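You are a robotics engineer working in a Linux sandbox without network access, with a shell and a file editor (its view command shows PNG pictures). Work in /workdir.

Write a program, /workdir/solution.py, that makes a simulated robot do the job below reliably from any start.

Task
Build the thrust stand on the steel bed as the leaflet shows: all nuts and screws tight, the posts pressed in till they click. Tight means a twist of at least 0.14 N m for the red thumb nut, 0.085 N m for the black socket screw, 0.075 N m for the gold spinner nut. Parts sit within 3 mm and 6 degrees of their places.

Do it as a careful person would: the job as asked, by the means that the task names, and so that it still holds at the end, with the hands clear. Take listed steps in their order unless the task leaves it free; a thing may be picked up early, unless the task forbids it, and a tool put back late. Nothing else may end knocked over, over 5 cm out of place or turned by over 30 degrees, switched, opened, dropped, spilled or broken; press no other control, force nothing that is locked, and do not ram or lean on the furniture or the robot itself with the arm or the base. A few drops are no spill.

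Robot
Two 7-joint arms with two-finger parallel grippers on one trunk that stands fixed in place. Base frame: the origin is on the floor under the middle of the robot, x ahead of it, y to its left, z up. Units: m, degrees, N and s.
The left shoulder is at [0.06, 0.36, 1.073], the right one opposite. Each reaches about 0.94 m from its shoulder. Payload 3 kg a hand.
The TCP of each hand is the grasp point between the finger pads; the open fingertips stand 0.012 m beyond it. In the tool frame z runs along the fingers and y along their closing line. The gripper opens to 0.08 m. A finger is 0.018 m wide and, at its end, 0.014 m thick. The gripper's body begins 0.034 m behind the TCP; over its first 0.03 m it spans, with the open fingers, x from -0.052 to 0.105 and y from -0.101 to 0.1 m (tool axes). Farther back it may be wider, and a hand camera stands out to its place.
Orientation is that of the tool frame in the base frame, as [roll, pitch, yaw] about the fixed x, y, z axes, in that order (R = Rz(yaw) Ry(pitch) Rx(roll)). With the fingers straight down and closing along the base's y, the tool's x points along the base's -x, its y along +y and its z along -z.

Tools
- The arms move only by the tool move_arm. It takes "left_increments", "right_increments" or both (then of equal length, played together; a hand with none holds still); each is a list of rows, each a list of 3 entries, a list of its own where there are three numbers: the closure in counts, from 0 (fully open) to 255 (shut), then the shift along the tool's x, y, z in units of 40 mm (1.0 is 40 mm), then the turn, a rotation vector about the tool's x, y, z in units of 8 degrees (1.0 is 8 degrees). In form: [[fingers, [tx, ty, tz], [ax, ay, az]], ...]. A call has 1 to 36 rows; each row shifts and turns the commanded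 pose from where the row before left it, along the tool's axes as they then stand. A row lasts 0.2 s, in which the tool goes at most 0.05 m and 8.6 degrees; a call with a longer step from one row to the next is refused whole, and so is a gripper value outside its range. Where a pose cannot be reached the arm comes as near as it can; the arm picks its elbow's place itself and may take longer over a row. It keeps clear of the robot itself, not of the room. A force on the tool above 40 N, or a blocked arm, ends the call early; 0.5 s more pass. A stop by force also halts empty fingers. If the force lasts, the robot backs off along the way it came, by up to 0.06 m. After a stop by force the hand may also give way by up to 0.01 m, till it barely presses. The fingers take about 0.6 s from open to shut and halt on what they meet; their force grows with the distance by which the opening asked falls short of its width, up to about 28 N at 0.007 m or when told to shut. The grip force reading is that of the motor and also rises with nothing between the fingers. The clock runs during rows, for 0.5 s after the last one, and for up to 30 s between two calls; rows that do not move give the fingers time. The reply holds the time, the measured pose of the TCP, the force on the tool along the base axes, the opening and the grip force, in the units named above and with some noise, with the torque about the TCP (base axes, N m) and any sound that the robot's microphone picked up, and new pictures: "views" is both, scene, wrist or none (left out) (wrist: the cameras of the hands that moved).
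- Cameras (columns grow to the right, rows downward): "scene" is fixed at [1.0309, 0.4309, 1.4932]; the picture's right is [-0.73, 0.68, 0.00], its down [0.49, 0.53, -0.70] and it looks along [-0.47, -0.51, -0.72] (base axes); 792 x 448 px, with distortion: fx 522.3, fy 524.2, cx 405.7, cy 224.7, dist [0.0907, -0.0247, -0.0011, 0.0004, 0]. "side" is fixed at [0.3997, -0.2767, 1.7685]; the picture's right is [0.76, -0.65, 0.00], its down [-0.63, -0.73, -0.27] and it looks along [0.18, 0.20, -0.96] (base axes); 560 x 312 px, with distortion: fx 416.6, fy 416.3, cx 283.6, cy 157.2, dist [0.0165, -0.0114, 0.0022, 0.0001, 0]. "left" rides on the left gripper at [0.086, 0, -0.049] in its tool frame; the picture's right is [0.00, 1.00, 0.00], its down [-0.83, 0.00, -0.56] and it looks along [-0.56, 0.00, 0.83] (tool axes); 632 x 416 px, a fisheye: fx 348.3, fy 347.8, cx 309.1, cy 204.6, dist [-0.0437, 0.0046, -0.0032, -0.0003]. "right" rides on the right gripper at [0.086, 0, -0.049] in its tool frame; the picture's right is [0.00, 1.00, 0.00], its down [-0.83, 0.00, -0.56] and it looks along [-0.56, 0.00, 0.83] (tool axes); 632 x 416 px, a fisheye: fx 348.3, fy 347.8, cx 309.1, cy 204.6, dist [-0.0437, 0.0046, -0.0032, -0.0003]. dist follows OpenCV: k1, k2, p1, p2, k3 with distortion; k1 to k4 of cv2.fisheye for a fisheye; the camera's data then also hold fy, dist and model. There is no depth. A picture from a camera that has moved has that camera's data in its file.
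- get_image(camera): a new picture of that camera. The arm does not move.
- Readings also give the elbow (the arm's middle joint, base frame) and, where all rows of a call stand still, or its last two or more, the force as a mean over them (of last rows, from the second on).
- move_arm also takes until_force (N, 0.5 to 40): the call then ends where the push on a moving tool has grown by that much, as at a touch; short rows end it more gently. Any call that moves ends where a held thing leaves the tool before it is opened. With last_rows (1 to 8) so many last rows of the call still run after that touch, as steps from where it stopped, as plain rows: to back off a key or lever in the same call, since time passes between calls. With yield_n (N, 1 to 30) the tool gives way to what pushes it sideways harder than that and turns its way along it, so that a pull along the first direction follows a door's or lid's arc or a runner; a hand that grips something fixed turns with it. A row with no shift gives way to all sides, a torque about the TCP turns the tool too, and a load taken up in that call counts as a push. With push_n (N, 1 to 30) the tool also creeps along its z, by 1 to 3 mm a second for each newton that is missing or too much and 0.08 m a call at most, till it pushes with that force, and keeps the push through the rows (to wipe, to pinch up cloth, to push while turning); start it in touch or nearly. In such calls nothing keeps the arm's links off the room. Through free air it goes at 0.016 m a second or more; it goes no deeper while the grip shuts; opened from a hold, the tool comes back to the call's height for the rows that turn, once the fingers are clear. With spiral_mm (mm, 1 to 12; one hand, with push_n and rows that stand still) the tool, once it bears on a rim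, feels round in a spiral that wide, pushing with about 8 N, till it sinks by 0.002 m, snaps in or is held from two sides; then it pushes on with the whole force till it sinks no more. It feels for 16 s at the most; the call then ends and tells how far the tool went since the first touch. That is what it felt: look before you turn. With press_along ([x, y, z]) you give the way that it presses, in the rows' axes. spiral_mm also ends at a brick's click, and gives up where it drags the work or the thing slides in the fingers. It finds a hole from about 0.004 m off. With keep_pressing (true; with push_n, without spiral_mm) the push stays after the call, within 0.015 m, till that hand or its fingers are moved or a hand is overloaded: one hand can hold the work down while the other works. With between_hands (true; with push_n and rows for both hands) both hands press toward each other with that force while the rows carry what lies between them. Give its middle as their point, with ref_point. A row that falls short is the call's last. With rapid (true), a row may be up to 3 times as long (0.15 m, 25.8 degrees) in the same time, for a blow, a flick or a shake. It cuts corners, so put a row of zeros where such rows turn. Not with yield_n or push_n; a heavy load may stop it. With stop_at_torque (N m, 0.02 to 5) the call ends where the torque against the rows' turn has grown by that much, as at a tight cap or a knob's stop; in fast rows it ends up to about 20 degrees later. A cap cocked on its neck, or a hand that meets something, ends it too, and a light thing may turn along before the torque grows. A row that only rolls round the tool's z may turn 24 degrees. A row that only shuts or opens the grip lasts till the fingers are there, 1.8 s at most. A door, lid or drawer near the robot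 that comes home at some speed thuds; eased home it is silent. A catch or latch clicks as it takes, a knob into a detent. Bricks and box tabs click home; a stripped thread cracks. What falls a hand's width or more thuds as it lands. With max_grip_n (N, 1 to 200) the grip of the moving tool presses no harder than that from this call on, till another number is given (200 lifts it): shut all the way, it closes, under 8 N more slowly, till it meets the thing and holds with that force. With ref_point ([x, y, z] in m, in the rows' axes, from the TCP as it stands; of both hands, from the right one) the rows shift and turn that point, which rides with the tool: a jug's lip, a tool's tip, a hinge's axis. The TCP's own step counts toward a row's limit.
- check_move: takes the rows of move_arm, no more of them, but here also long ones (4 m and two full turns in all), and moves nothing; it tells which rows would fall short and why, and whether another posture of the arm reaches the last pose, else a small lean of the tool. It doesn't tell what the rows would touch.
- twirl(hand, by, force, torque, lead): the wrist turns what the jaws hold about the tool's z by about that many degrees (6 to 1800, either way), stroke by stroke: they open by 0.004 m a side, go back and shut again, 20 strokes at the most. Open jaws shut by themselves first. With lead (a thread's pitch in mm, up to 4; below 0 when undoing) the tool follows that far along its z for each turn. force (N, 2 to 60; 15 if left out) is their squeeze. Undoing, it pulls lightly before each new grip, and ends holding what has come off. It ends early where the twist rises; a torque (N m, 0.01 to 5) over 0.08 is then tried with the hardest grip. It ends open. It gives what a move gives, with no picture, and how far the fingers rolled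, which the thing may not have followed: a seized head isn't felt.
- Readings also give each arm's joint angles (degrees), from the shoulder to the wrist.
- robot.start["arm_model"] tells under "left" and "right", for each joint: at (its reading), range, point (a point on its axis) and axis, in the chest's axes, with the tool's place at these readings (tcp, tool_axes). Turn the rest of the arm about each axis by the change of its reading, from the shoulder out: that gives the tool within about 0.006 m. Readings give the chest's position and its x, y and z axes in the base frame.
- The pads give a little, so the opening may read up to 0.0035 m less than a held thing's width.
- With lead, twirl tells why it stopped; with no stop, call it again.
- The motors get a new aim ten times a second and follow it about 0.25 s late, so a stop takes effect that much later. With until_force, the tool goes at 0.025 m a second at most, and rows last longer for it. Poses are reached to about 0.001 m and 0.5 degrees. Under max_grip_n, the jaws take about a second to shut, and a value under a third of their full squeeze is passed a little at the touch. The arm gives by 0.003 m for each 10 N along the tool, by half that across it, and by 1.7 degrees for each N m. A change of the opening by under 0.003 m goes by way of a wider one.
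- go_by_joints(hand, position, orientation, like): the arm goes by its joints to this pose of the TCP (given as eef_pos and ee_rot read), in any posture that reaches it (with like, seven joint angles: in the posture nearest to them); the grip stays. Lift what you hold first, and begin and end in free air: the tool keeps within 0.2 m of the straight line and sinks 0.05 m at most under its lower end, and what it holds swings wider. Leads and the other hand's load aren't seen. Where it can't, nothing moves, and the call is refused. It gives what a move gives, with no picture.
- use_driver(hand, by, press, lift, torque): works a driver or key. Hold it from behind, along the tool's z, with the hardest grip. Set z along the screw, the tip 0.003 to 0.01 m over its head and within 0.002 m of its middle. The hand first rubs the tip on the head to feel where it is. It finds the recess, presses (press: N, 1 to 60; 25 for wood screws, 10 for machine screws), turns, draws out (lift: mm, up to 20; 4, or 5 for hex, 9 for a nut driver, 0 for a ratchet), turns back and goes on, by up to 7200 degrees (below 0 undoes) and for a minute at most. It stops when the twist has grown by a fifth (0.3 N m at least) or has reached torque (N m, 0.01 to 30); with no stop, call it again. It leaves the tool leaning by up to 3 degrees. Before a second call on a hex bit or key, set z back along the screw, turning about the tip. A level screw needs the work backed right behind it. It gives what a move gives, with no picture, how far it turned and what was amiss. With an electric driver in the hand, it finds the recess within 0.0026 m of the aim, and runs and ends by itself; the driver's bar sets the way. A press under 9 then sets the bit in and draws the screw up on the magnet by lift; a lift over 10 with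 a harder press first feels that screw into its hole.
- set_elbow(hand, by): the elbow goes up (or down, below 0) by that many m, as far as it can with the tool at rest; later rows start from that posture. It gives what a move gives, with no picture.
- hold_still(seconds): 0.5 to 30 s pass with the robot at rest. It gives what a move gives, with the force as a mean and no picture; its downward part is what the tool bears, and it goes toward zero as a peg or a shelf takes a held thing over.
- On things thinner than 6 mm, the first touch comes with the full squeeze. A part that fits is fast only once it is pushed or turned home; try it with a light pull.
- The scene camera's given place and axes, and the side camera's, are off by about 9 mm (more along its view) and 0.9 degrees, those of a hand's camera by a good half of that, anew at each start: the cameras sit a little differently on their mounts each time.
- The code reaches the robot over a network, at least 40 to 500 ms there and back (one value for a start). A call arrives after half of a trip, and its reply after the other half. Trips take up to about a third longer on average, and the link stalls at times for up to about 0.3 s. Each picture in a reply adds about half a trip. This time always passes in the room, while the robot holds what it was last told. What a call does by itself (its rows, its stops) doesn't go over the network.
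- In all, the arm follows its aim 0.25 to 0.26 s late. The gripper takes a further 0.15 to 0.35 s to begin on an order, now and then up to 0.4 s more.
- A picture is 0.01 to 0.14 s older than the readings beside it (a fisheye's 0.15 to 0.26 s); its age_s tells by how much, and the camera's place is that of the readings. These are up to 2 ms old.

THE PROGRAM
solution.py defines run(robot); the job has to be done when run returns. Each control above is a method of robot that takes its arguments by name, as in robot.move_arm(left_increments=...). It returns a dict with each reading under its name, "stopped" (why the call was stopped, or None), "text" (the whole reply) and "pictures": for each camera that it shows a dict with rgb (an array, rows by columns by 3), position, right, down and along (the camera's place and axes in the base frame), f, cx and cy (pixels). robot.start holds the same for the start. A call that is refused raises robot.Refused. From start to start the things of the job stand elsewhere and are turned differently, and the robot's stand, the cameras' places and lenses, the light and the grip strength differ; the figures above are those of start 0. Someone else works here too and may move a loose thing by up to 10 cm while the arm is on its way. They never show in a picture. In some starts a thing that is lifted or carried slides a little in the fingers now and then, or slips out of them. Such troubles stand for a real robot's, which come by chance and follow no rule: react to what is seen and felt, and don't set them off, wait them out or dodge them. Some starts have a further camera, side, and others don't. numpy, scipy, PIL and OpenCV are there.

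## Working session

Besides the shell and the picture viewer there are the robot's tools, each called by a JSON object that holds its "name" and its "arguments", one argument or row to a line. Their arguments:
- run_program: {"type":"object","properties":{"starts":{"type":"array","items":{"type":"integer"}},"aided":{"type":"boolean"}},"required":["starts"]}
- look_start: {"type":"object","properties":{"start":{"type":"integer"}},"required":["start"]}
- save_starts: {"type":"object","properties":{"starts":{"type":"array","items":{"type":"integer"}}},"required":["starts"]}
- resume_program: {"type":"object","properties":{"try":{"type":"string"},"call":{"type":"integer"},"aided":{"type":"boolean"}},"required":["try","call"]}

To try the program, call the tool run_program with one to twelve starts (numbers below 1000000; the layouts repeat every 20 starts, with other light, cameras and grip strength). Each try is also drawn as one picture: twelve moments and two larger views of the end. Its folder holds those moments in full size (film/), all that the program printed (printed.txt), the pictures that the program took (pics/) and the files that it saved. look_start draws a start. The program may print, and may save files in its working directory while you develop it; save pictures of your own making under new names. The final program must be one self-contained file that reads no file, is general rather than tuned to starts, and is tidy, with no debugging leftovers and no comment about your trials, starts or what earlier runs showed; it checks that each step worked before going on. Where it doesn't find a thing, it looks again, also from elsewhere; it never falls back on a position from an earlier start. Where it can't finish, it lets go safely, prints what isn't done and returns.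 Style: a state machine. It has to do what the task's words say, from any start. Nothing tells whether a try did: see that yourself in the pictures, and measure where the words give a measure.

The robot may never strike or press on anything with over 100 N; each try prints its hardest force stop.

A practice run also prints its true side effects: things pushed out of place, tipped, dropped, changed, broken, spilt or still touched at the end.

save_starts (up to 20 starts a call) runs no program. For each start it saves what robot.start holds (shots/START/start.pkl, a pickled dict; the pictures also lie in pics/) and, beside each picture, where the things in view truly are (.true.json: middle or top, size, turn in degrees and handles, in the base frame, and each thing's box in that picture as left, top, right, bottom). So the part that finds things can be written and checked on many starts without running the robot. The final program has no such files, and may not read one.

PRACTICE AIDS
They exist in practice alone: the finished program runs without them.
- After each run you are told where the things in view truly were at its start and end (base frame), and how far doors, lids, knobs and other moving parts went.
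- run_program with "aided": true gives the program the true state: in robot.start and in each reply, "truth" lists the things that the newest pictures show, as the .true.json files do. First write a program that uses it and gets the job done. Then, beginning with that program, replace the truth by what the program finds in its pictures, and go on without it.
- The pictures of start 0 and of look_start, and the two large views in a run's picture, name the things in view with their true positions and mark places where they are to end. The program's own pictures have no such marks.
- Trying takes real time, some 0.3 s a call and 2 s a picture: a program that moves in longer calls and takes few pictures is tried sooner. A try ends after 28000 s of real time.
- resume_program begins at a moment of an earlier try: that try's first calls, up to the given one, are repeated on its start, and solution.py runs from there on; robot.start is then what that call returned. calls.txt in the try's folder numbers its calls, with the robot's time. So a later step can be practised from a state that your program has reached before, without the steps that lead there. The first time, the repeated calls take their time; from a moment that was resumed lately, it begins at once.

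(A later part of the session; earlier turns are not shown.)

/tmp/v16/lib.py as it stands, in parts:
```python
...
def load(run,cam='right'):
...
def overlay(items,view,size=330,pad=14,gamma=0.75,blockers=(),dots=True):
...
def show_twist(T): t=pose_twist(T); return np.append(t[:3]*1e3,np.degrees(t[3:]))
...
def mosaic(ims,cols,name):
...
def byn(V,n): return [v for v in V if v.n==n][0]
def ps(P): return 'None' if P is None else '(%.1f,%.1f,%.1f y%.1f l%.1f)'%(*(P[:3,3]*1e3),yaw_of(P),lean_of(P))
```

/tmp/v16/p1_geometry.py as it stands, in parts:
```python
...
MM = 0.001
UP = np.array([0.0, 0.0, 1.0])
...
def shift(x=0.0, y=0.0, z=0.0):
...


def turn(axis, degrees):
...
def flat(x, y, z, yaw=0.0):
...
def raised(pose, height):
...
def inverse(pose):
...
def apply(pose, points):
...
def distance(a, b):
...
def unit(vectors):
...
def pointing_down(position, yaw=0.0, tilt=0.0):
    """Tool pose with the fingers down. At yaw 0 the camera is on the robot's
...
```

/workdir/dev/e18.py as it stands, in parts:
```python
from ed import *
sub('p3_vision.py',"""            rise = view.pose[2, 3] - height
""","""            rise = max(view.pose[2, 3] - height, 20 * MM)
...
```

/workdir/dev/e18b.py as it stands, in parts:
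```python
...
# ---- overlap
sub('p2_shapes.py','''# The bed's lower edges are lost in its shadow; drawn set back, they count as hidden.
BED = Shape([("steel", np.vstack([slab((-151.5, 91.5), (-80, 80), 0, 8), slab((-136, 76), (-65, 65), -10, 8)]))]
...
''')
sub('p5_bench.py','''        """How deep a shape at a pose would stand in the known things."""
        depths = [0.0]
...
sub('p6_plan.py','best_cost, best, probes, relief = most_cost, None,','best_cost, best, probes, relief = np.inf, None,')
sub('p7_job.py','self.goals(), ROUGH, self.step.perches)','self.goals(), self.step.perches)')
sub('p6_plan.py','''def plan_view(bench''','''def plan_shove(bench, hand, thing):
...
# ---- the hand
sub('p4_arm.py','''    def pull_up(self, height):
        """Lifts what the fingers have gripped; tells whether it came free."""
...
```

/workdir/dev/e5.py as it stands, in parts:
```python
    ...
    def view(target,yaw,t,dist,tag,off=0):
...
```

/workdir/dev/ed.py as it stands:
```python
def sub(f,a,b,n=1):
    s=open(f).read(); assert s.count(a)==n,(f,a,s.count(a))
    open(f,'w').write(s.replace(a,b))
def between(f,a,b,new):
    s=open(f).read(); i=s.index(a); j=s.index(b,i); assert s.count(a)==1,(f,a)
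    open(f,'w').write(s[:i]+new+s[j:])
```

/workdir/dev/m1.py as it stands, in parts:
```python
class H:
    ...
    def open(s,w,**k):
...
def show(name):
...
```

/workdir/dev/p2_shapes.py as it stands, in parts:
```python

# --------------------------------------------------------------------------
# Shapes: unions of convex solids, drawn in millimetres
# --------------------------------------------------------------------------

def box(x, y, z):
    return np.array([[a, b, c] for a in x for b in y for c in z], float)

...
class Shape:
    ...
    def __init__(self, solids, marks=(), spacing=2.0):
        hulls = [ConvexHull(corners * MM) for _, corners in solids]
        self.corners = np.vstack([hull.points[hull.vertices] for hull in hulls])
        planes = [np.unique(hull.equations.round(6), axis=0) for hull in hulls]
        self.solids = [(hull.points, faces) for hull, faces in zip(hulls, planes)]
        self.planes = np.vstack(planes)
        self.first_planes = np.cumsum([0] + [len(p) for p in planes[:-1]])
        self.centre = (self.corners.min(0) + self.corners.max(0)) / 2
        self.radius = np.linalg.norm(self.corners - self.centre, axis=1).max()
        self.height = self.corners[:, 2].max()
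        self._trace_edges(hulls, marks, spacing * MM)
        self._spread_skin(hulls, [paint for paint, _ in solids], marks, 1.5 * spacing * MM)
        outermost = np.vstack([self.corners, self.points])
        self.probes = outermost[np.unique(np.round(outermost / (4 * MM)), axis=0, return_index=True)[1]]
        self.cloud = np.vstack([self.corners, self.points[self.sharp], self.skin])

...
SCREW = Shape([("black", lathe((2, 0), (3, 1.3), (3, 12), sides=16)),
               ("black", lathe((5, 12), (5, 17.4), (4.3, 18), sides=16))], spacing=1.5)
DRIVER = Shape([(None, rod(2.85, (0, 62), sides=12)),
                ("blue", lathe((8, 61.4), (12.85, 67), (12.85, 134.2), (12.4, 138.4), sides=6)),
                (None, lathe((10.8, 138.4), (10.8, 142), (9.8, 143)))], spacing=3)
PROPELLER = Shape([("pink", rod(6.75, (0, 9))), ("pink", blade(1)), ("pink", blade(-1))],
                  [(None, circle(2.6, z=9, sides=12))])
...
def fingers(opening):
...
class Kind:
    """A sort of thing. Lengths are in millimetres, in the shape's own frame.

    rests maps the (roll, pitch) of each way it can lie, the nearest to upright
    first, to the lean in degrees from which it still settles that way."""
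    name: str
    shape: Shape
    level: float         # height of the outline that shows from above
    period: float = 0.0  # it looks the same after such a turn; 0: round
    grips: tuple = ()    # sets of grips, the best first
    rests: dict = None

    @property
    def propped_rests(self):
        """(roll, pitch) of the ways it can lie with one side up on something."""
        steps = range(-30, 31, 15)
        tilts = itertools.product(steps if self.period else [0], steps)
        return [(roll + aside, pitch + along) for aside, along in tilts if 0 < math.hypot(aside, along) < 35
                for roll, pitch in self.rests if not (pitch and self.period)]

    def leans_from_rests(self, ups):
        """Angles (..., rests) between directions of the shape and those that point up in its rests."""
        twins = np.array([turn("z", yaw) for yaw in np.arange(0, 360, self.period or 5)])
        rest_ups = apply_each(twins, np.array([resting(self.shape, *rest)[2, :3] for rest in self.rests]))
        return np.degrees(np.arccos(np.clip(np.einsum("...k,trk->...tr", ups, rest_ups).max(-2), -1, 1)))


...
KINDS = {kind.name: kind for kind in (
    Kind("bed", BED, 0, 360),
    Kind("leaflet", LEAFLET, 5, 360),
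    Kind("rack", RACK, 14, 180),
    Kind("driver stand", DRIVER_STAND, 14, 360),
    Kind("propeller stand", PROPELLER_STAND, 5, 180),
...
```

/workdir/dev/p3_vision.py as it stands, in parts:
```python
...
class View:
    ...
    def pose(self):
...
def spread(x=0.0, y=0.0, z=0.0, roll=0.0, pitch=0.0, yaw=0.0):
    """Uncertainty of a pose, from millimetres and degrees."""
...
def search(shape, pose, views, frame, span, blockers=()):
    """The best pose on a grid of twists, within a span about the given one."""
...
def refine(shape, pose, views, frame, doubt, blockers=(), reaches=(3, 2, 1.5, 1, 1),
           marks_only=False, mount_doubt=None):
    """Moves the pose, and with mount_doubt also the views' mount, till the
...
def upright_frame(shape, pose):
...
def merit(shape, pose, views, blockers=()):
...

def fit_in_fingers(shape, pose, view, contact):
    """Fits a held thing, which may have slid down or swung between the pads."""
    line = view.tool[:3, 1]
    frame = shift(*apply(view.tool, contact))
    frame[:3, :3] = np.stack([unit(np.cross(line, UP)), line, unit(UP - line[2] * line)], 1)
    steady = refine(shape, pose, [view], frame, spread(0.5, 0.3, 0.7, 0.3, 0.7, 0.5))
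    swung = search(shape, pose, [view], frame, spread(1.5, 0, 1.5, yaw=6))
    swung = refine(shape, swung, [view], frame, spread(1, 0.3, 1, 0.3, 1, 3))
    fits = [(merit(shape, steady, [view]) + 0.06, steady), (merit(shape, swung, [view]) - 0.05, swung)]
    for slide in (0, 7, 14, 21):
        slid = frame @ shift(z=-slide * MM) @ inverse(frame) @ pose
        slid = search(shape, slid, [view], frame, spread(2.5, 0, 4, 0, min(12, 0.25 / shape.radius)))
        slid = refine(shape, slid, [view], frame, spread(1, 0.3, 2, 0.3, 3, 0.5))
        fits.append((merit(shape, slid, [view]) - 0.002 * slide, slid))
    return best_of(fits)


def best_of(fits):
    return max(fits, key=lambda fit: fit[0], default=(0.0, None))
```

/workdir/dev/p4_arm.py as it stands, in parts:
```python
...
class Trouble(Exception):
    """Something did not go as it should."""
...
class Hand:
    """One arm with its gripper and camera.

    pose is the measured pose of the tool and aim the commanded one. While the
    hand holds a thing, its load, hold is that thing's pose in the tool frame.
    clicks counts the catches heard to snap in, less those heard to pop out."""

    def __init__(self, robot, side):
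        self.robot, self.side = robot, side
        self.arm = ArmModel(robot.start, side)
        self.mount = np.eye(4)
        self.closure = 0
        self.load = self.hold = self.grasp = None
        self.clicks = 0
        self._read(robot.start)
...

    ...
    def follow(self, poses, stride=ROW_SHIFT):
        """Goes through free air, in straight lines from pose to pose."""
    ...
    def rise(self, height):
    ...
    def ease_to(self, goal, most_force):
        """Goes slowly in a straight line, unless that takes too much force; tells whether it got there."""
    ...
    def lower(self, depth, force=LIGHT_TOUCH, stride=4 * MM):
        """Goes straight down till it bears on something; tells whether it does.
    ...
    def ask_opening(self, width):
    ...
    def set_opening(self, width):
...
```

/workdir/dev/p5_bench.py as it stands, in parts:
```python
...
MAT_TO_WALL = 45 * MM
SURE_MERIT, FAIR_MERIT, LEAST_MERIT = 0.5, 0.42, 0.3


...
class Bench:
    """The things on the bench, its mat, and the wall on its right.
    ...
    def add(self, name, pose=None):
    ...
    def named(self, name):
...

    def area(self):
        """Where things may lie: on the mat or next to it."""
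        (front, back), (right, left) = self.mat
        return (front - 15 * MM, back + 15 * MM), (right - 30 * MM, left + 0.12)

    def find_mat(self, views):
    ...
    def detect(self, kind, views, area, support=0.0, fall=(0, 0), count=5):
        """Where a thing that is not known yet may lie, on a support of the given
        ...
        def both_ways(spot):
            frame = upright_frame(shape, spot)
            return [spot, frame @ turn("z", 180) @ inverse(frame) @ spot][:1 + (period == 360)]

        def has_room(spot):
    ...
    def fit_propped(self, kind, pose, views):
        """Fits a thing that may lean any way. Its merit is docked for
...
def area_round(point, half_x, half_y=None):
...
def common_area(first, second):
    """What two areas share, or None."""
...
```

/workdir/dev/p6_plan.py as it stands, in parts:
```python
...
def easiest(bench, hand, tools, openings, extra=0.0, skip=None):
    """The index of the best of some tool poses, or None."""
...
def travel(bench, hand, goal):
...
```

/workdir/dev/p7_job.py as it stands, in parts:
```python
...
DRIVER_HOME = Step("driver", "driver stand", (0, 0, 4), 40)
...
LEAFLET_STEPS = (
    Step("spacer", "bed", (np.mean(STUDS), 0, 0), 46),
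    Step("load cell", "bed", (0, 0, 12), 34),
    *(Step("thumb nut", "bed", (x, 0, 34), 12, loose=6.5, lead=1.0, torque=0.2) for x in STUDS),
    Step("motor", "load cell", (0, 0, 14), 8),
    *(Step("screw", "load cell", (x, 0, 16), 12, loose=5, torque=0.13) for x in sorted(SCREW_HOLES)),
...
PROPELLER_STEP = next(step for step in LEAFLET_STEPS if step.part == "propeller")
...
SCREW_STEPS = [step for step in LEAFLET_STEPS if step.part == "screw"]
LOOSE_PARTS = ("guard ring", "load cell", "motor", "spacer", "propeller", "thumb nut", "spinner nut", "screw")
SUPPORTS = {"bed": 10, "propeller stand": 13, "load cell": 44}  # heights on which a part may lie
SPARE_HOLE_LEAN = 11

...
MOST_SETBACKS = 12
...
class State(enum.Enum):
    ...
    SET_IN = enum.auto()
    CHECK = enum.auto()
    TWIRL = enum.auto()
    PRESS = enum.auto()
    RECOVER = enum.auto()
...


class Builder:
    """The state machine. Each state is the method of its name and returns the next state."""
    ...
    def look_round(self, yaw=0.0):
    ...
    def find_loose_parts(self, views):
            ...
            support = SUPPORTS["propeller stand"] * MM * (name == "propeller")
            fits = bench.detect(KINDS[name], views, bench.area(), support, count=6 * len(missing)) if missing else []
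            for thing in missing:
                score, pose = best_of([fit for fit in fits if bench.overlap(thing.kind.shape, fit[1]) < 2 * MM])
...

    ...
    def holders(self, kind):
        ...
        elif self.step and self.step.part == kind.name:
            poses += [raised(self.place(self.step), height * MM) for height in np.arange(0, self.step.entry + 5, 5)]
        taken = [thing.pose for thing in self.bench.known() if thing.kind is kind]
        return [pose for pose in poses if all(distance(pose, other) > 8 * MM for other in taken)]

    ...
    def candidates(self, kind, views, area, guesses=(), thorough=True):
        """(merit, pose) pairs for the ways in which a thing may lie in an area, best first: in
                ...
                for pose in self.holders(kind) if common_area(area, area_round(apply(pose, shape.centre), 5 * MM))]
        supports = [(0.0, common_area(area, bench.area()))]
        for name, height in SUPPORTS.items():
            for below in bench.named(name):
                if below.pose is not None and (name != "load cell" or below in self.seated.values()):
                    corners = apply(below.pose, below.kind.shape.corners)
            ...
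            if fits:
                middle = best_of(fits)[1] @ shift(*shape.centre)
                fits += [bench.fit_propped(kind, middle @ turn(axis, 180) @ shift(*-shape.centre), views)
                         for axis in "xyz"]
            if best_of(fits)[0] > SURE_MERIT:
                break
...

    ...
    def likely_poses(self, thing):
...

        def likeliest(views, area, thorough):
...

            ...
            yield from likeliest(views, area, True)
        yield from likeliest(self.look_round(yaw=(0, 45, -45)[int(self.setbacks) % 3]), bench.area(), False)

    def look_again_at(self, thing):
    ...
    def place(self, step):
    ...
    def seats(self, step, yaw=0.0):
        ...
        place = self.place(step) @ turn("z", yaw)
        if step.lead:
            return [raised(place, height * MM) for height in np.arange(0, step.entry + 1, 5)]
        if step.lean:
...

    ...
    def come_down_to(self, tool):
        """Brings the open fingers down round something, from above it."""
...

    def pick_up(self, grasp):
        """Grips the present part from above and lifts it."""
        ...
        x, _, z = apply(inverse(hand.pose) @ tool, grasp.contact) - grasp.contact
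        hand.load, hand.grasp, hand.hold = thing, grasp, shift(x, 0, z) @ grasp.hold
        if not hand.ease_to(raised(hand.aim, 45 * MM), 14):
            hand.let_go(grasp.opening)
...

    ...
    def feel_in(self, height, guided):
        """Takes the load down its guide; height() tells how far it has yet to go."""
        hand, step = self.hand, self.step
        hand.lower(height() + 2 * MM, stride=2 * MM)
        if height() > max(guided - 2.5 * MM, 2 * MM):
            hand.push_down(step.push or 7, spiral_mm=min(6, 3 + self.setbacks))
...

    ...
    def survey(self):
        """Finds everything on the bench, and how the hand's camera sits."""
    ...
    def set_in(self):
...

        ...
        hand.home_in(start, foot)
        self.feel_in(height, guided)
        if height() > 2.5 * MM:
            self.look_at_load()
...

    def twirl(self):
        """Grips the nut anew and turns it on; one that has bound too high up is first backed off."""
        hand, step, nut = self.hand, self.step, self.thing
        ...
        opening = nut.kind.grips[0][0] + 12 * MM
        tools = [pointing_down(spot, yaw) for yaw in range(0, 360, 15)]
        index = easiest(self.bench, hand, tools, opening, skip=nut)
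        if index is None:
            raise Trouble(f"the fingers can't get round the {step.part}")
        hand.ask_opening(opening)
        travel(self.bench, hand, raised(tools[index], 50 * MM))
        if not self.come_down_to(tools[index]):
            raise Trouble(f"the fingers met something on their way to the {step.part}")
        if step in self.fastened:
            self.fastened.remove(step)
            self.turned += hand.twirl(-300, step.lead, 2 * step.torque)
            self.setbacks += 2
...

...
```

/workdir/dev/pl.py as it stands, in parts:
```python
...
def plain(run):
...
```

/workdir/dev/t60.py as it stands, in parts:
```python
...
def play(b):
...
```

```bash
cd /workdir/dev; cat > e20.py <<'E'
from ed import *
# merits move to the vision part
sub('p5_bench.py',"SURE_MERIT, FAIR_MERIT, LEAST_MERIT = 0.5, 0.42, 0.3\n","")
sub('p3_vision.py',"""# --------------------------------------------------------------------------

def twist_pose(twist):""","""# --------------------------------------------------------------------------

SURE_MERIT, FAIR_MERIT, LEAST_MERIT = 0.5, 0.42, 0.3


def twist_pose(twist):""")
between('p3_vision.py','def fit_in_fingers(','def best_of(','''def fit_in_fingers(shape, pose, view, contact):
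    """Fits a held thing, which may have slid down or swung between the pads.
    A slide hardly shows from straight above, so such a view needs more to prove one."""
    line = view.tool[:3, 1]
    frame = shift(*apply(view.tool, contact))
    frame[:3, :3] = np.stack([unit(np.cross(line, UP)), line, unit(UP - line[2] * line)], 1)
    from_above = unit(view.pose[:3, 3] - frame[:3, 3])[2] > 0.9

    def fit(change, span, doubt, dock):
        moved = search(shape, frame @ change @ inverse(frame) @ pose, [view], frame, span)
        moved = refine(shape, moved, [view], frame, doubt)
        return merit(shape, moved, [view]) - dock - 0.15 * from_above, moved

    def swung(angle):
        return fit(turn("z", angle), spread(1.5, 0, 1.5, yaw=6), spread(1, 0.3, 1, 0.3, 1, 3), 0.05)

    def slid(depth):
        return fit(shift(z=-depth * MM), spread(2.5, 0, 4, 0, min(12, 0.25 / shape.radius)),
                   spread(1, 0.3, 2, 0.3, 3, 0.5), 0.002 * depth)

    steady = refine(shape, pose, [view], frame, spread(0.5, 0.3, 0.7, 0.3, 0.7, 0.5))
    fits = [(merit(shape, steady, [view]) + 0.06, steady), swung(0)]
    fits += [slid(depth) for depth in (0, 7, 14, 21) if depth * MM < 0.6 * shape.radius]
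    if best_of(fits)[0] < SURE_MERIT + 0.1 and shape is PROPELLER:
        fits += [swung(angle) for angle in (-36, -24, -12, 12, 24, 36)]
    return best_of(fits)


''')
# bulk
sub('p2_shapes.py',"""        self.radius = np.linalg.norm(self.corners""","""        self.bulk = max(hulls, key=lambda hull: hull.volume).points.mean(0)
        self.radius = np.linalg.norm(self.corners""")
E
python3 e20.py; python3 - <<'E'
import os; os.chdir('/workdir/dev')
from lib import *
for k in KINDS.values(): print(k.name,(k.shape.bulk*1e3).round(1),(k.shape.centre*1e3).round(1),round(k.shape.radius*1e3,1))
E
python3 pl.py 021_start213 | tr ';' '\n' | tail -90 | tr '\n' ';' | cut -c1-3800; grep -n 'slip\|left the tool' /workdir/runs/021_start213/calls.txt | head
```

```text
bed [-30.  -0.  -5.] [-30.   0.  18.] 143.5
leaflet [118.   0.  85.] [ 95.    0.  132.5] 263.4
rack [0. 0. 7.] [0. 0. 7.] 64.7
driver stand [ 0.  0. 22.] [-46.3   0.   22. ] 71.3
propeller stand [-0.   0.   2.5] [0.  0.  6.5] 28.0
spacer [0. 0. 6.] [0. 0. 6.] 38.0
load cell [-53.5   0.   11. ] [-53.5   0.   13.2] 89.3
thumb nut [-0.  -0.   5.8] [0. 0. 7.] 12.0
motor [ 0.  0. 11.] [ 0.  0. 24.] 43.8
screw [-0.  -0.  15.8] [0. 0. 9.] 10.0
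driver [ -0.    0.  100.2] [ 0.  -0.  71.5] 72.2
propeller [-0.   0.   4.5] [0.  0.  4.5] 63.6
spinner nut [-0.  -0.  12.2] [ 0.  0. 11.] 13.6
post [-0.   0.  45.5] [ 0.   0.  37.8] 37.8
guard ring [79. -0.  8.] [6.7 0.  8. ] 90.9
 509 (651.3,-112.3,949.7 y-44.9 l9.9); 511 (652.1,-333.2,949.3 y-44.9 l9.9); 516 (361.2,-397.9,941.1 y-44.9 l9.8); 519 (386.5,-421.0,920.5 y74.8 l19.6); 523 (448.9,-424.5,923.1 y179.9 l0.4); 526 (609.8,-155.9,929.4 y-44.9 l9.7); 528 (602.8,-217.6,956.7 y75.0 l0.1); 530 (649.9,-155.0,921.2 y-165.0 l0.2); 534 (566.8,-385.1,942.0 y-179.7 l9.9); 537 (516.6,-321.6,934.3 y-74.9 l0.5); 539 (494.6,-373.0,955.1 y-44.7 l24.6); 543 (493.5,-154.4,954.6 y-44.8 l24.6); 545 (495.1,87.7,955.9 y-44.8 l24.6); 547 (654.5,126.5,949.9 y-44.9 l9.9); 549 (654.5,-113.5,949.5 y-44.9 l9.9); 551 (655.8,-333.2,950.6 y-44.9 l9.9); 554 (359.4,-396.5,939.9 y-44.9 l9.9); 557 (385.9,-420.9,920.3 y75.0 l19.7); 561 (448.1,-423.7,922.7 y179.9 l0.1); 563 (344.8,-418.5,824.2 y-7.5 l9.8); 574 (346.4,-418.5,798.7 y-7.6 l10.0); 578 (509.8,-425.7,931.9 y-150.9 l99.2); 593 (508.6,-426.3,915.1 y-150.4 l99.6); 596 (515.6,-430.6,936.3 y178.9 l10.1); 601 (496.0,-404.2,933.2 y-60.9 l0.2); 605 (508.8,-433.1,909.4 y-95.1 l9.7); 607 (454.1,-421.9,975.7 y-4.9 l0.2); 609 (516.4,-433.4,946.4 y145.0 l9.7); 611 (509.5,-428.9,944.8 y145.2 l19.7); 613 (482.3,-448.5,942.9 y40.0 l10.1); 617 (508.1,-435.0,908.9 y-94.9 l9.6); 619 (451.8,-423.6,974.6 y-5.0 l0.2); 621 (516.0,-434.3,945.3 y145.1 l9.6); 623 (505.4,-428.9,928.1 y128.4 l1.0); 630 (509.1,-436.7,905.9 y-69.8 l9.8); 632 (508.6,-428.1,980.9 y50.1 l19.7); 634 (539.5,-428.2,938.1 y-174.8 l0.2); 636 (505.9,-429.1,929.4 y54.4 l1.9); 638 (504.8,-433.0,928.0 y-65.5 l2.6); 645 (508.5,-432.8,909.2 y-60.1 l9.4); 647 (507.0,-424.6,983.2 y74.7 l19.8); 650 (539.1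,-427.3,941.4 y179.9 l0.0); 653 (505.8,-429.3,930.6 y-110.6 l1.4); 657 (507.2,-436.3,908.9 y-95.3 l9.6); 659 (452.1,-424.2,975.7 y-5.1 l0.4); 663 (515.8,-434.8,945.9 y145.0 l9.7); 665 (508.6,-429.3,945.0 y145.2 l19.8); 667 (506.0,-430.2,945.1 y55.0 l19.9); 670 (519.9,-327.7,910.6 y-95.0 l9.6); 673 (469.5,-362.3,936.6 y25.0 l0.3); 676 (545.8,-358.3,903.8 y145.1 l0.1); 680 (551.0,-282.4,920.7 y-94.8 l9.8); 682 (499.8,-317.1,947.8 y24.9 l0.4); 685 (576.7,-312.4,914.8 y145.0 l0.4); 687 (497.2,-365.9,954.9 y-0.1 l24.6); 689 (495.9,-144.6,956.8 y-0.1 l24.6); 691 (496.4,95.3,956.9 y-0.1 l24.6); 693 (641.0,95.1,952.3 y0.0 l9.6); 695 (639.0,-147.4,951.5 y0.0 l9.6); 697 (640.3,-364.8,950.1 y0.0 l9.6); 700 (493.0,-334.6,906.6 y-94.8 l9.9); 705 (443.0,-352.2,972.8 y24.9 l0.1); 707 (520.4,-347.6,940.5 y145.1 l0.3); 710 (838.1,-463.9,912.8 y-65.1 l0.3); 712 (743.6,-430.9,963.0 y-34.7 l10.0); 717 (782.8,-417.1,920.6 y-34.9 l20.0); 719 (795.0,-423.8,961.9 y-35.0 l10.1); 722 (505.8,-435.8,911.9 y-94.9 l9.6); 724 (451.1,-424.8,975.6 y-5.1 l0.3); 726 (515.3,-434.7,947.0 y145.0 l9.9); 728 (507.8,-429.8,946.4 y145.2 l19.6); 730 (480.9,-449.6,943.7 y40.0 l9.7); 734 (524.5,-331.0,916.0 y-94.9 l9.7); 736 (473.3,-366.0,943.0 y25.1 l0.2); 739 (550.6,-361.5,910.5 y145.1 l0.2); 741 (497.3,-365.0,955.6 y0.1 l25.0); 743 (495.9,-145.4,955.9 y0.1 l24.7); 745 (496.9,94.7,955.8 y0.1 l24.7); 747 (641.2,95.7,951.2 y0.3 l9.8); 749 (640.8,-143.2,949.8 y-0.1 l9.8); 751 (641.2,-364.7,951.0 y-0.1 l9.8); 754 (493.4,-334.2,907.7 y-95.1 l9.7); 758 (442.8,-352.2,972.9 y25.1 l0.3); 760 (520.5,-347.1,940.5 y144.8 l0.4); 764 (836.9,-463.6,913.0 y-64.9 l0.2); 766 (742.1,-430.3,964.2 y-35.1 l10.4); 770 (590.8,-221.5,949.4 y-95.0 l9.8); 772 (539.1,-281.5,921.5 y25.0 l0.2); 774 (641.2,-293.4,932.7 y145.0 l0.3); 
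```

```bash
cd /workdir/dev; cat > e20b.py <<'E'
from ed import *
sub('p2_shapes.py',"""        self.bulk = max(hulls, key=lambda hull: hull.volume).points.mean(0)
""","")
sub('p2_shapes.py',"""    def leans_from_rests(self, ups):""","""    @property
    def pivots(self):
        \"\"\"Points about which it may be mistaken end for end; of the driver, only the handle may show.\"\"\"
        return [self.shape.centre] + [100 * MM * UP] * (self.shape is DRIVER)

    def leans_from_rests(self, ups):""")
sub('p5_bench.py',"""            frame = upright_frame(shape, spot)
            return [spot, frame @ turn("z", 180) @ inverse(frame) @ spot][:1 + (period == 360)]
""","""            frames = [shift(*apply(spot, pivot)) for pivot in kind.pivots if period == 360]
            return [spot] + [frame @ turn("z", 180) @ inverse(frame) @ spot for frame in frames]
""")
sub('p5_bench.py','''    def area(self):
        """Where things may lie: on the mat or next to it."""
        (front, back), (right, left) = self.mat
        return (front - 15 * MM, back + 15 * MM), (right - 30 * MM, left + 0.12)
''','''    def area(self, shape):
        """Where the middle of a thing may lie: on the mat or next to it."""
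        (front, back), (right, left) = self.mat
        beyond = 15 * MM + shape.radius / 2
        return (front - beyond, back + beyond), (right - 30 * MM, left + 0.12)
''')
f='p7_job.py'
sub(f,"""            fits = bench.detect(KINDS[name], views, bench.area(), support, count=6 * len(missing)) if missing else []
""","""            area = bench.area(KINDS[name].shape)
            fits = bench.detect(KINDS[name], views, area, support, count=6 * len(missing)) if missing else []
""")
sub(f,"common_area(area, bench.area())","common_area(area, bench.area(shape))")
sub(f,"""        yield from likeliest(self.look_round(yaw=(0, 45, -45)[int(self.setbacks) % 3]), bench.area(), False)
""","""        yield from likeliest(self.look_round(yaw=(0, 45, -45)[int(self.setbacks) % 3]), bench.area(shape), False)
""")
sub(f,"""                middle = best_of(fits)[1] @ shift(*shape.centre)
                fits += [bench.fit_propped(kind, middle @ turn(axis, 180) @ shift(*-shape.centre), views)
                         for axis in "xyz"]
""","""                best = best_of(fits)[1]
                fits += [bench.fit_propped(kind, best @ shift(*pivot) @ turn(axis, 180) @ shift(*-pivot), views)
                         for pivot in kind.pivots for axis in "xyz"]
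""")
sub(f,'''SUPPORTS = {"bed": 10, "propeller stand": 13, "load cell": 44}  # heights on which a part may lie
''','''# Things on which a part may come to lie, and at which height over the bench.
SUPPORTS = {"bed": 10, "propeller stand": 13, "rack": 14, "driver stand": 14, "load cell": 44, "motor": 50}
''')
sub(f,'''(name != "load cell" or below in self.seated.values())''','''(name not in LOOSE_PARTS or below in self.seated.values())''')
sub(f,"""            poses += [raised(self.place(self.step), height * MM) for height in np.arange(0, self.step.entry + 5, 5)]
""","""            yaws = range(0, 180, 10) if self.step is PROPELLER_STEP else [0]
            poses += [raised(self.place(self.step), height * MM) @ turn("z", yaw)
                      for height in np.arange(0, self.step.entry + 5, 5) for yaw in yaws]
""")
# pick-up hold
sub('p4_arm.py',"""    hand holds a thing, its load, hold is that thing's pose in the tool frame.
    clicks counts the catches heard to snap in, less those heard to pop out.\"\"\"""",
"""    hand holds a thing, its load, hold is that thing's pose in the tool frame, and
    first_hold what that was as it was picked up. clicks counts the catches heard
    to snap in, less those heard to pop out.\"\"\"""")
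sub('p4_arm.py',"self.load = self.hold = self.grasp = None","self.load = self.hold = self.first_hold = self.grasp = None")
sub(f,"""        hand.load, hand.grasp, hand.hold = thing, grasp, shift(x, 0, z) @ grasp.hold
""","""        hand.load, hand.grasp = thing, grasp
        hand.hold = hand.first_hold = shift(x, 0, z) @ grasp.hold
""")
sub(f,'''        """Takes the load down its guide; height() tells how far it has yet to go."""
        hand, step = self.hand, self.step
        hand.lower(height() + 2 * MM, stride=2 * MM)
        if height()''','''        """Pushes the load, which has touched something, down its guide; height() tells how far it has yet to go."""
        hand, step = self.hand, self.step
        if height()''')
sub(f,"""        self.feel_in(height, guided)
""","""        has_slid = distance(hand.hold @ shift(*centre), hand.first_hold @ shift(*centre)) > 3 * MM
        doubtful = has_slid and step is not RING_STEP
        if not hand.lower(height() + (6 if doubtful else 2) * MM, stride=2 * MM) and doubtful:
            hand.rise(guided + 30 * MM)
            hand.hold = hand.first_hold
            return State.SET_IN
        self.feel_in(height, guided)
""")
# the cell's play on the studs
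sub(f,"""    CHECK = enum.auto()
""","""    CHECK = enum.auto()
    STRAIGHTEN = enum.auto()
""")
sub(f,"""        if step.lead:
            slack =""","""        if step.part == "load cell" and self.setbacks < MOST_SETBACKS - 4:
            if abs((inverse(self.place(step)) @ pose)[1, 3]) > 0.8 * MM:
                return State.STRAIGHTEN
        if step.lead:
            slack =""")
sub(f,"""    def twirl(self):
        \"\"\"Grips the nut anew""","""    def straighten(self):
        \"\"\"Pinches the free end of the load cell into line, as the studs leave it some play.\"\"\"
        hand, opening = self.hand, 44 * MM
        tools = [self.place(self.step) @ pointing_down((0, 0, 16 * MM), yaw) for yaw in (0, 180)]
        self.setbacks += 3
        self.reach_round(self.thing, tools, opening)
        hand.set_opening(21 * MM)
        hand.set_opening(opening)
        hand.rise(50 * MM)
        return State.CHECK

    def twirl(self):
        \"\"\"Grips the nut anew""")
sub(f,"""        tools = [pointing_down(spot, yaw) for yaw in range(0, 360, 15)]
        index = easiest(self.bench, hand, tools, opening, skip=nut)
        if index is None:
            raise Trouble(f"the fingers can't get round the {step.part}")
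        hand.ask_opening(opening)
        travel(self.bench, hand, raised(tools[index], 50 * MM))
        if not self.come_down_to(tools[index]):
            raise Trouble(f"the fingers met something on their way to the {step.part}")
""","""        self.reach_round(nut, [pointing_down(spot, yaw) for yaw in range(0, 360, 15)], opening)
""")
sub(f,"""    def pick_up(self, grasp):""","""    def reach_round(self, thing, tools, opening):
        \"\"\"Brings the open fingers round a thing that is to stay where it is, in the best of some tool poses.\"\"\"
        index = easiest(self.bench, self.hand, tools, opening, skip=thing)
        if index is None:
            raise Trouble(f"the fingers can't get round the {thing.kind.name}")
        self.hand.ask_opening(opening)
        travel(self.bench, self.hand, raised(tools[index], 50 * MM))
        if not self.come_down_to(tools[index]):
            raise Trouble(f"the fingers met something on their way to the {thing.kind.name}")

    def pick_up(self, grasp):""")
sub(f,"""        hand.ask_opening(opening)
        travel(self.bench, hand, raised(arc[0], 60 * MM))
        if not self.come_down_to(arc[0]):
            raise Trouble("the fingers met something on their way to the propeller")
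        hand.set_opening(16 * MM)
        hand.follow(arc[1:])
""","""        self.reach_round(propeller, arc[:1], opening)
        hand.set_opening(16 * MM)
        for tool in arc[1:]:
            if not hand.ease_to(tool, 5):
                break
""")
E
python3 e20b.py; grep -n 'area()' p*.py; awk 'length>120{print FILENAME": "FNR}' p[0-9]*.py
cat > rp.py <<'E'
# rebuilds the surveyed bench of a plain run from its pictures
from pl import *
def rebuild(run):
    V=plain(run); m=np.eye(4)
    for v in V: v.mount=m
    f='/workdir/dev/rp_%s.pk'%run
    b=Builder.__new__(Builder); b.bench=Bench(); b.seated={}; b.step=None; b.setbacks=0; b.agenda=list(LEAFLET_STEPS)
    if os.path.exists(f):
        m[:],b.bench.height,b.bench.mat,T=pickle.load(open(f,'rb')); b.bench.unseen_height=0
        for n,p in T: b.bench.add(n,p)
        return b,V
    it=iter(V); b.first_view=next(it)
    b.look_at=lambda *a,**k:[next(it)]
    s,p=best_of(b.bench.detect(KINDS['bed'],[b.first_view],area_round((0.62,-0.2),0.4,0.55)))
    b.bench.add('bed',p); b.bench.find_mat([b.first_view]); b.survey()
    pickle.dump((m,b.bench.height,b.bench.mat,[(t.kind.name,t.pose) for t in b.bench.things]),open(f,'wb'))
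    return b,V
def forget(b,*names):
    for n in names:
        for t in b.bench.named(n): t.pose=None
def seat(b,k):
    for st in LEAFLET_STEPS[:k]:
        if st.part=='driver': continue
        t=[t for t in b.bench.named(st.part) if t not in b.seated.values()][0]; t.pose=b.place(st); b.seated[st]=t
E
cat > t90.py <<'E'
from rp import *
b,V=rebuild('021_start213'); print(b.bench.mat,b.bench.height,show_twist(V[0].mount))
seat(b,5); forget(b,'driver','screw'); b.step=DRIVER_HOME
k=KINDS['driver']
for ns,c in(((554,557,561),(0.345,-0.42)),((700,705,707),(0.5,-0.36)),((754,758,760),(0.5,-0.36))):
    W=[byn(V,n) for n in ns]; t=time.time()
    F=b.candidates(k,W,area_round(c,0.05)); print(ns,['%.2f%s'%(s,ps(P)) for s,P in F[:4]],apply(F[0][1],(0,0,.1)),time.time()-t)
    ims=[overlay([(DRIVER,F[0][1])],v,size=300,pad=30) for v in W] if ns[0]==554 else ims+[overlay([(DRIVER,F[0][1])],v,size=300,pad=30) for v in W]
mosaic(ims,3,'a.png')
E
time python3 t90.py
```

```text
((np.float64(0.3521283582908116), np.float64(0.9261283582908122)), (np.float64(-0.5033077637118737), np.float64(0.21269223628812695))) 0.7392304187451617 [ 1.39 -1.73  0.82  0.25  0.37 -0.47]
(554, 557, 561) ['0.62(252.7,-405.4,750.4 y82.1 l90.0)', '0.62(252.7,-405.4,750.4 y82.1 l90.0)', '0.43(252.6,-405.4,750.3 y82.1 l89.9)', '0.42(252.6,-405.4,750.3 y82.1 l89.9)'] [ 0.35 -0.42  0.75] 6.169294118881226
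(700, 705, 707) ['0.63(545.9,-261.2,764.4 y-19.0 l90.0)', '0.63(545.9,-261.2,764.4 y-19.0 l90.0)', '0.57(546.0,-260.8,764.9 y-18.9 l89.8)', '0.57(546.0,-260.8,764.9 y161.1 l89.8)'] [ 0.51 -0.36  0.76] 7.010135173797607
(754, 758, 760) ['0.65(546.1,-260.6,764.4 y-19.1 l90.0)', '0.65(546.2,-260.6,764.4 y-19.1 l90.0)', '0.58(546.2,-260.3,764.5 y-19.0 l89.7)', '0.58(546.2,-260.3,764.5 y161.0 l89.7)'] [ 0.51 -0.36  0.76] 7.773329496383667
real	0m59.517s
user	0m58.366s
sys	0m1.586s
```

View /workdir/v/a.png

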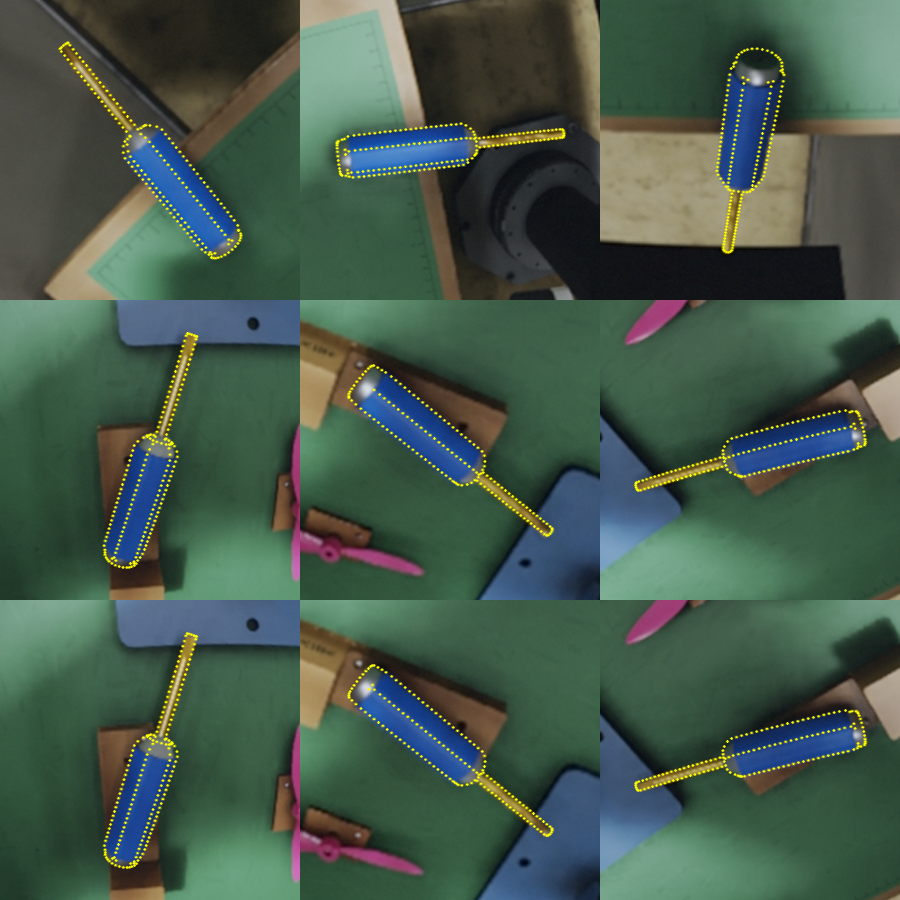

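```bash
cd /workdir/dev; python3 pl.py 021_start200 | tr ';' '\n' | awk '$1>330 && $1<560' | tr '\n' ';' | cut -c1-2600; echo; echo; python3 pl.py 021_start210 | tr ';' '\n' | awk '$1>180 && $1<440' | tr '\n' ';' | cut -c1-3000; (for s in 200 210; do python3 -c "
from rp import *
b,V=rebuild('021_start$s'); print($s,[(t.kind.name,ps(t.pose)) for t in b.bench.things if t.kind.name in LOOSE_PARTS+('bed',)])" & done; wait)
```

```text
 340 (608.7,-379.2,806.4 y97.5 l5.0); 343 (738.9,-206.4,846.6 y-82.6 l5.0); 355 (739.1,-205.5,863.7 y-82.6 l5.0); 357 (659.3,-428.7,931.4 y-89.6 l0.5); 367 (657.8,-426.9,906.3 y-90.6 l0.4); 370 (736.9,-151.4,950.8 y-60.0 l0.5); 388 (739.2,-149.7,953.4 y120.2 l0.2); 420 (741.2,-200.7,951.9 y0.3 l0.1); 443 (658.9,-428.9,934.8 y-90.0 l0.9); 456 (658.4,-430.8,921.3 y-90.0 l1.1); 459 (777.6,-376.6,838.0 y-77.8 l0.3); 466 (778.2,-376.3,813.3 y-78.3 l0.4); 468 (736.8,-177.0,875.8 y90.7 l0.6); 484 (740.0,-176.3,885.2 y90.2 l0.6); 486 (737.9,-177.6,928.2 y90.1 l9.7); 489 (715.6,-175.8,926.0 y0.4 l0.3); 492 (644.1,-176.8,920.9 y0.1 l10.3); 496 (739.4,-319.0,878.4 y90.5 l30.1); 498 (784.4,-133.5,889.3 y-69.9 l9.8); 500 (747.4,-165.7,955.3 y49.9 l0.2); 502 (811.4,-131.1,921.2 y170.0 l0.2); 505 (773.1,-182.6,880.0 y-69.9 l10.0); 507 (736.3,-215.4,946.5 y50.0 l0.4); 509 (799.8,-180.3,913.0 y170.1 l0.2); 512 (741.1,-183.0,903.6 y-69.9 l9.6); 514 (705.0,-215.7,970.5 y50.0 l0.3); 516 (768.5,-180.9,935.8 y169.9 l0.1); 519 (645.6,-358.0,952.8 y45.2 l24.9); 521 (645.1,-139.3,952.8 y45.1 l24.9); 523 (612.1,86.6,951.2 y15.0 l14.7); 525 (756.6,13.4,920.7 y45.1 l10.2); 527 (781.0,-202.9,936.8 y45.2 l0.3); 529 (805.8,-397.8,948.3 y45.2 l9.7); 531 (740.6,-183.2,905.0 y-69.8 l9.7); 533 (705.1,-215.9,971.1 y50.0 l0.2); 535 (768.0,-181.5,936.0 y170.0 l0.2); 541 (498.7,-129.0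,834.9 y-69.9 l9.7); 543 (461.9,-160.8,900.5 y49.9 l0.3); 545 (525.4,-126.1,867.7 y170.0 l0.3); 547 (497.8,-163.9,834.4 y-69.9 l9.8); 549 (461.9,-196.7,900.5 y50.0 l0.2); 551 (525.2,-161.4,868.5 y170.1 l0.3); 555 (771.1,-180.7,943.0 y170.1 l10.0); 557 (718.5,-294.2,902.2 y80.1 l20.2); 559 (758.9,-124.8,889.3 y-70.1 l10.0);


 182 (350.4,77.8,797.9 y37.6 l0.2); 184 (536.4,-47.8,845.3 y7.6 l0.4); 196 (536.2,-47.3,864.0 y7.6 l0.5); 208 (537.7,-45.5,853.5 y-105.9 l0.8); 220 (537.8,-47.1,849.9 y-100.2 l0.5); 232 (538.1,-46.7,849.5 y-32.5 l0.3); 234 (551.4,-183.7,855.2 y-32.6 l9.7); 236 (538.4,-172.5,856.2 y57.2 l0.3); 239 (519.4,-445.9,838.8 y-56.2 l4.7); 250 (522.0,-445.6,814.5 y-56.6 l5.0); 252 (537.0,-175.3,849.1 y-59.9 l4.6); 265 (538.7,-176.6,865.6 y-59.9 l4.7); 267 (666.0,-301.1,830.3 y-15.2 l0.5); 272 (654.5,-321.1,809.3 y-115.3 l10.0); 274 (641.3,-329.6,878.5 y49.9 l0.3); 277 (674.8,-307.7,845.2 y154.7 l0.4); 279 (693.6,-316.4,943.6 y154.7 l9.6); 281 (635.5,-361.1,933.4 y65.0 l0.3); 285 (641.3,-248.6,806.1 y-70.0 l9.6); 287 (610.5,-255.5,874.9 y49.7 l0.6); 289 (646.1,-230.4,841.5 y170.0 l0.1); 303 (649.5,-297.8,805.2 y-44.9 l9.7); 305 (625.4,-315.5,873.3 y75.1 l0.3); 307 (646.1,-279.9,840.1 y-165.2 l0.2); 311 (665.7,-273.1,942.7 y-165.1 l9.9); 315 (615.9,-219.5,934.7 y-75.1 l0.3); 318 (645.1,-268.3,804.1 y-45.1 l9.8); 320 (620.5,-286.9,873.8 y74.9 l0.2); 322 (642.3,-249.3,839.2 y-165.0 l0.3); 333 (632.0,-253.5,799.5 y-7.5 l0.6); 345 (366.6,-73.2,805.5 y-79.9 l9.8); 348 (330.7,-67.8,874.3 y24.8 l0.2); 350 (371.8,-59.7,841.5 y145.1 l0.2); 352 (375.3,-45.3,825.9 y-149.9 l5.1); 359 (375.2,-45.5,799.2 y-149.1 l5.3); 364 (539.6,-206.8,851.2 y-111.1 l75.5); 367 (540.6,-207.1,865.8 y-104.1 l68.4); 381 (538.9,-207.3,881.8 y-104.1 l68.4); 383 (348.7,-419.3,832.8 y-30.0 l10.1);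 390 (346.7,-417.9,806.2 y-30.1 l9.6); 394 (540.4,-147.4,847.2 y-82.8 l9.9); 409 (538.5,-146.7,865.9 y-82.6 l9.9); 411 (456.7,-428.2,930.9 y-90.1 l0.5); 418 (457.4,-427.1,905.8 y-88.7 l0.3); 421 (539.4,-152.1,951.1 y-59.8 l0.4);
200 [('bed', '(738.1,-175.3,749.6 y-90.0 l0.0)'), ('spacer', '(529.8,206.7,739.6 y105.1 l0.0)'), ('load cell', '(611.3,-184.3,739.6 y-59.4 l0.0)'), ('thumb nut', '(583.5,75.7,739.6 y0.0 l0.0)'), ('thumb nut', '(617.1,-18.8,739.6 y0.0 l0.0)'), ('motor', '(581.5,-286.2,739.6 y135.8 l0.0)'), ('screw', '(578.5,-375.2,739.6 y0.0 l0.0)'), ('screw', '(609.9,-385.7,739.6 y0.0 l0.0)'), ('propeller', '(777.8,-376.8,752.6 y102.0 l0.0)'), ('spinner nut', '(703.4,-360.3,739.6 y-0.0 l0.0)'), ('guard ring', '(828.5,127.1,739.6 y37.2 l0.0)')]
210 [('bed', '(538.0,-175.1,749.6 y-90.0 l0.0)'), ('spacer', '(555.5,220.0,739.6 y8.4 l0.0)'), ('load cell', '(346.2,-258.2,739.6 y-118.5 l0.0)'), ('thumb nut', '(408.0,-48.3,739.6 y0.0 l0.0)'), ('thumb nut', '(350.0,78.5,739.6 y-0.0 l0.0)'), ('motor', '(521.0,-444.9,739.6 y94.0 l0.0)'), ('screw', '(664.1,-301.0,739.6 y0.0 l0.0)'), ('screw', '(351.5,-420.6,739.6 y0.0 l0.0)'), ('propeller', '(577.9,-376.7,752.6 y102.2 l0.0)'), ('spinner nut', '(371.5,-364.0,739.6 y-0.0 l0.0)'), ('guard ring', '(547.6,104.6,739.6 y2.1 l0.0)')]
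```

```bash
cd /workdir/dev; cat > t91.py <<'E'
from rp import *
b,V=rebuild('021_start200'); k=KINDS['propeller']; P0=b.bench.named('propeller')[0].pose
seat(b,8); forget(b,'propeller'); b.step=PROPELLER_STEP
ims=[]
hold=flat(0,0,0,0); g=byn(V,466); hold=inverse(g.tool)@raised(P0,45*MM); hold[:3,3]=(0,0,12.5*MM)
for n in(466,468):
    v=byn(V,n); v.fingers=fingers(0.013); s,P=fit_in_fingers(PROPELLER,v.tool@hold,v,np.array([0,0,4])*MM); print(n,s,ps(v.tool@hold),ps(P)); ims.append(overlay([(PROPELLER,P)],v,300))
W=[byn(V,n) for n in(498,500,502)]; t=time.time()
F=b.candidates(k,W,area_round(b.place(b.step)[:3,3],0.02)); print(['%.2f%s'%(s,ps(P)) for s,P in F[:4]],time.time()-t)
ims+=[overlay([(PROPELLER,F[0][1])],v,300) for v in W[:2]]
b,V=rebuild('021_start210'); seat(b,5); forget(b,'screw'); b.step=SCREW_STEPS[1]
v=byn(V,364); st=min(SCREW_STEPS,key=lambda s:distance(b.place(s),v.tool)); P=raised(b.place(st),47*MM); hold=inverse(v.tool)@P; print(show_twist(hold),apply(hold,(0,0,.017))*1e3)
for n in(359,364,367):
    v=byn(V,n); v.fingers=fingers(0.0095); s,P=fit_in_fingers(SCREW,v.tool@hold,v,apply(hold,(0,0,.017))); print(n,s,ps(v.tool@hold),ps(P)); ims.append(overlay([(SCREW,P)],v,300))
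mosaic(ims,4,'a.png')
E
python3 t91.py
```

```text
466 0.661181537081338 (778.2,-376.4,800.8 y102.0 l0.0) (778.5,-377.4,797.0 y101.6 l0.8)
468 0.4142108499448752 (736.8,-176.9,863.3 y-88.9 l0.3) (736.7,-178.1,861.2 y-109.8 l0.3)
['0.62(739.1,-175.1,809.7 y70.1 l1.3)', '0.61(739.0,-175.1,809.8 y69.9 l1.6)', '0.61(738.9,-175.2,809.6 y69.8 l1.3)', '0.60(738.6,-175.1,809.4 y69.3 l2.8)'] 22.26009774208069
[-23.9    0.84  14.09   4.61 104.42  -4.43] [-7.52 -0.79  9.84]
359 0.46371052620135944 (354.1,-59.1,787.4 y-142.0 l80.8) (354.1,-59.1,787.2 y-142.0 l80.8)
364 0.3717343511821395 (538.0,-199.1,824.6 y-90.0 l0.0) (538.1,-199.2,824.5 y-90.0 l0.0)
367 0.36980984095147423 (538.9,-202.8,838.4 y-89.3 l7.1) (538.9,-202.6,838.5 y-89.3 l7.1)
```

View /workdir/v/a.png

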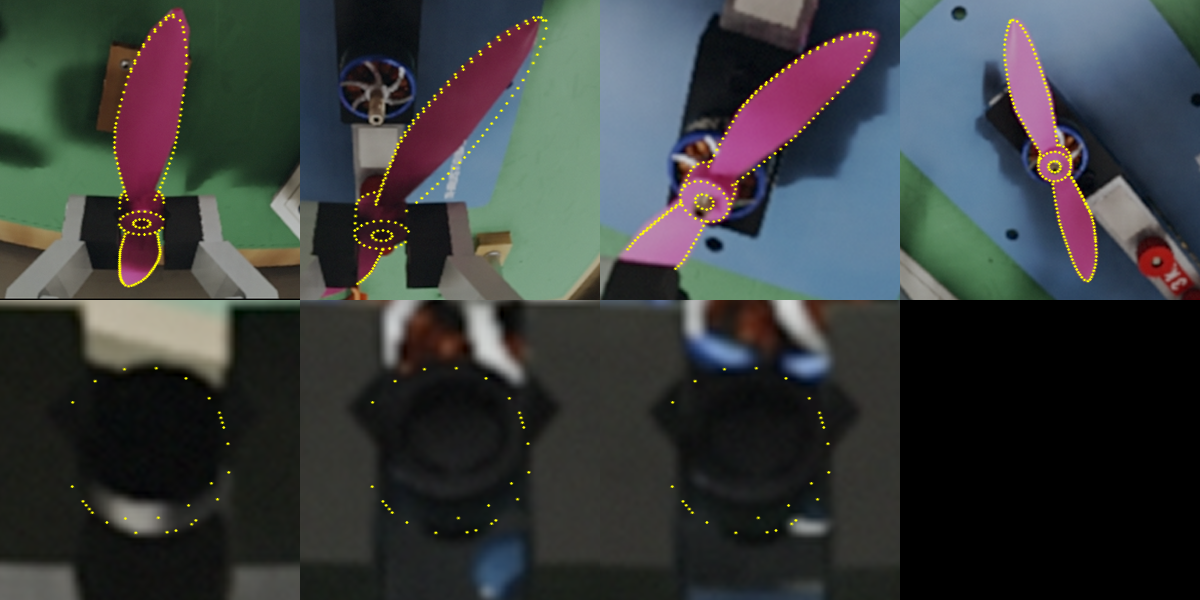

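```bash
cd /workdir/dev; python3 - <<'E'
from ed import *
between('p3_vision.py','    def swung(angle):','def best_of(','''    steady = refine(shape, pose, [view], frame, spread(0.5, 0.3, 0.7, 0.3, 0.7, 0.5))
    slides = [shift(z=-depth * MM) for depth in (0, 7, 14, 21) if depth * MM < 0.6 * shape.radius]
    fits = [(merit(shape, steady, [view]) + 0.06, steady),
            fit(np.eye(4), spread(1.5, 0, 1.5, yaw=6), spread(1, 0.3, 1, 0.3, 1, 3), 0.05)]
    fits += [fit(slide, spread(2.5, 0, 4, 0, min(12, 0.25 / shape.radius)), spread(1, 0.3, 2, 0.3, 3, 0.5),
                 -2 * slide[2, 3]) for slide in slides]
    if shape is PROPELLER and best_of(fits)[0] < SURE_MERIT + 0.1:
        fits += [fit(slide @ turn("z", swing), spread(2.5, 0, 4, yaw=6), spread(1, 0.3, 2, 0.3, 3, 3), 0.05)
                 for slide in slides[:2] for swing in range(-36, 37, 12)]
    return best_of(fits)


''')
E
python3 t91.py
```

```text
466 0.661181537081338 (778.2,-376.4,800.8 y102.0 l0.0) (778.5,-377.4,797.0 y101.6 l0.8)
468 0.45683331279284195 (736.8,-176.9,863.3 y-88.9 l0.3) (736.7,-176.9,860.2 y-109.8 l0.7)
['0.62(739.1,-175.1,809.7 y70.1 l1.3)', '0.61(739.0,-175.1,809.8 y69.9 l1.6)', '0.61(738.9,-175.2,809.6 y69.8 l1.3)', '0.60(738.6,-175.1,809.4 y69.3 l2.8)'] 21.23606038093567
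[-23.9    0.84  14.09   4.61 104.42  -4.43] [-7.52 -0.79  9.84]
359 0.46371052620135944 (354.1,-59.1,787.4 y-142.0 l80.8) (354.1,-59.1,787.2 y-142.0 l80.8)
364 0.3717343511821395 (538.0,-199.1,824.6 y-90.0 l0.0) (538.1,-199.2,824.5 y-90.0 l0.0)
367 0.36980984095147423 (538.9,-202.8,838.4 y-89.3 l7.1) (538.9,-202.6,838.5 y-89.3 l7.1)
```

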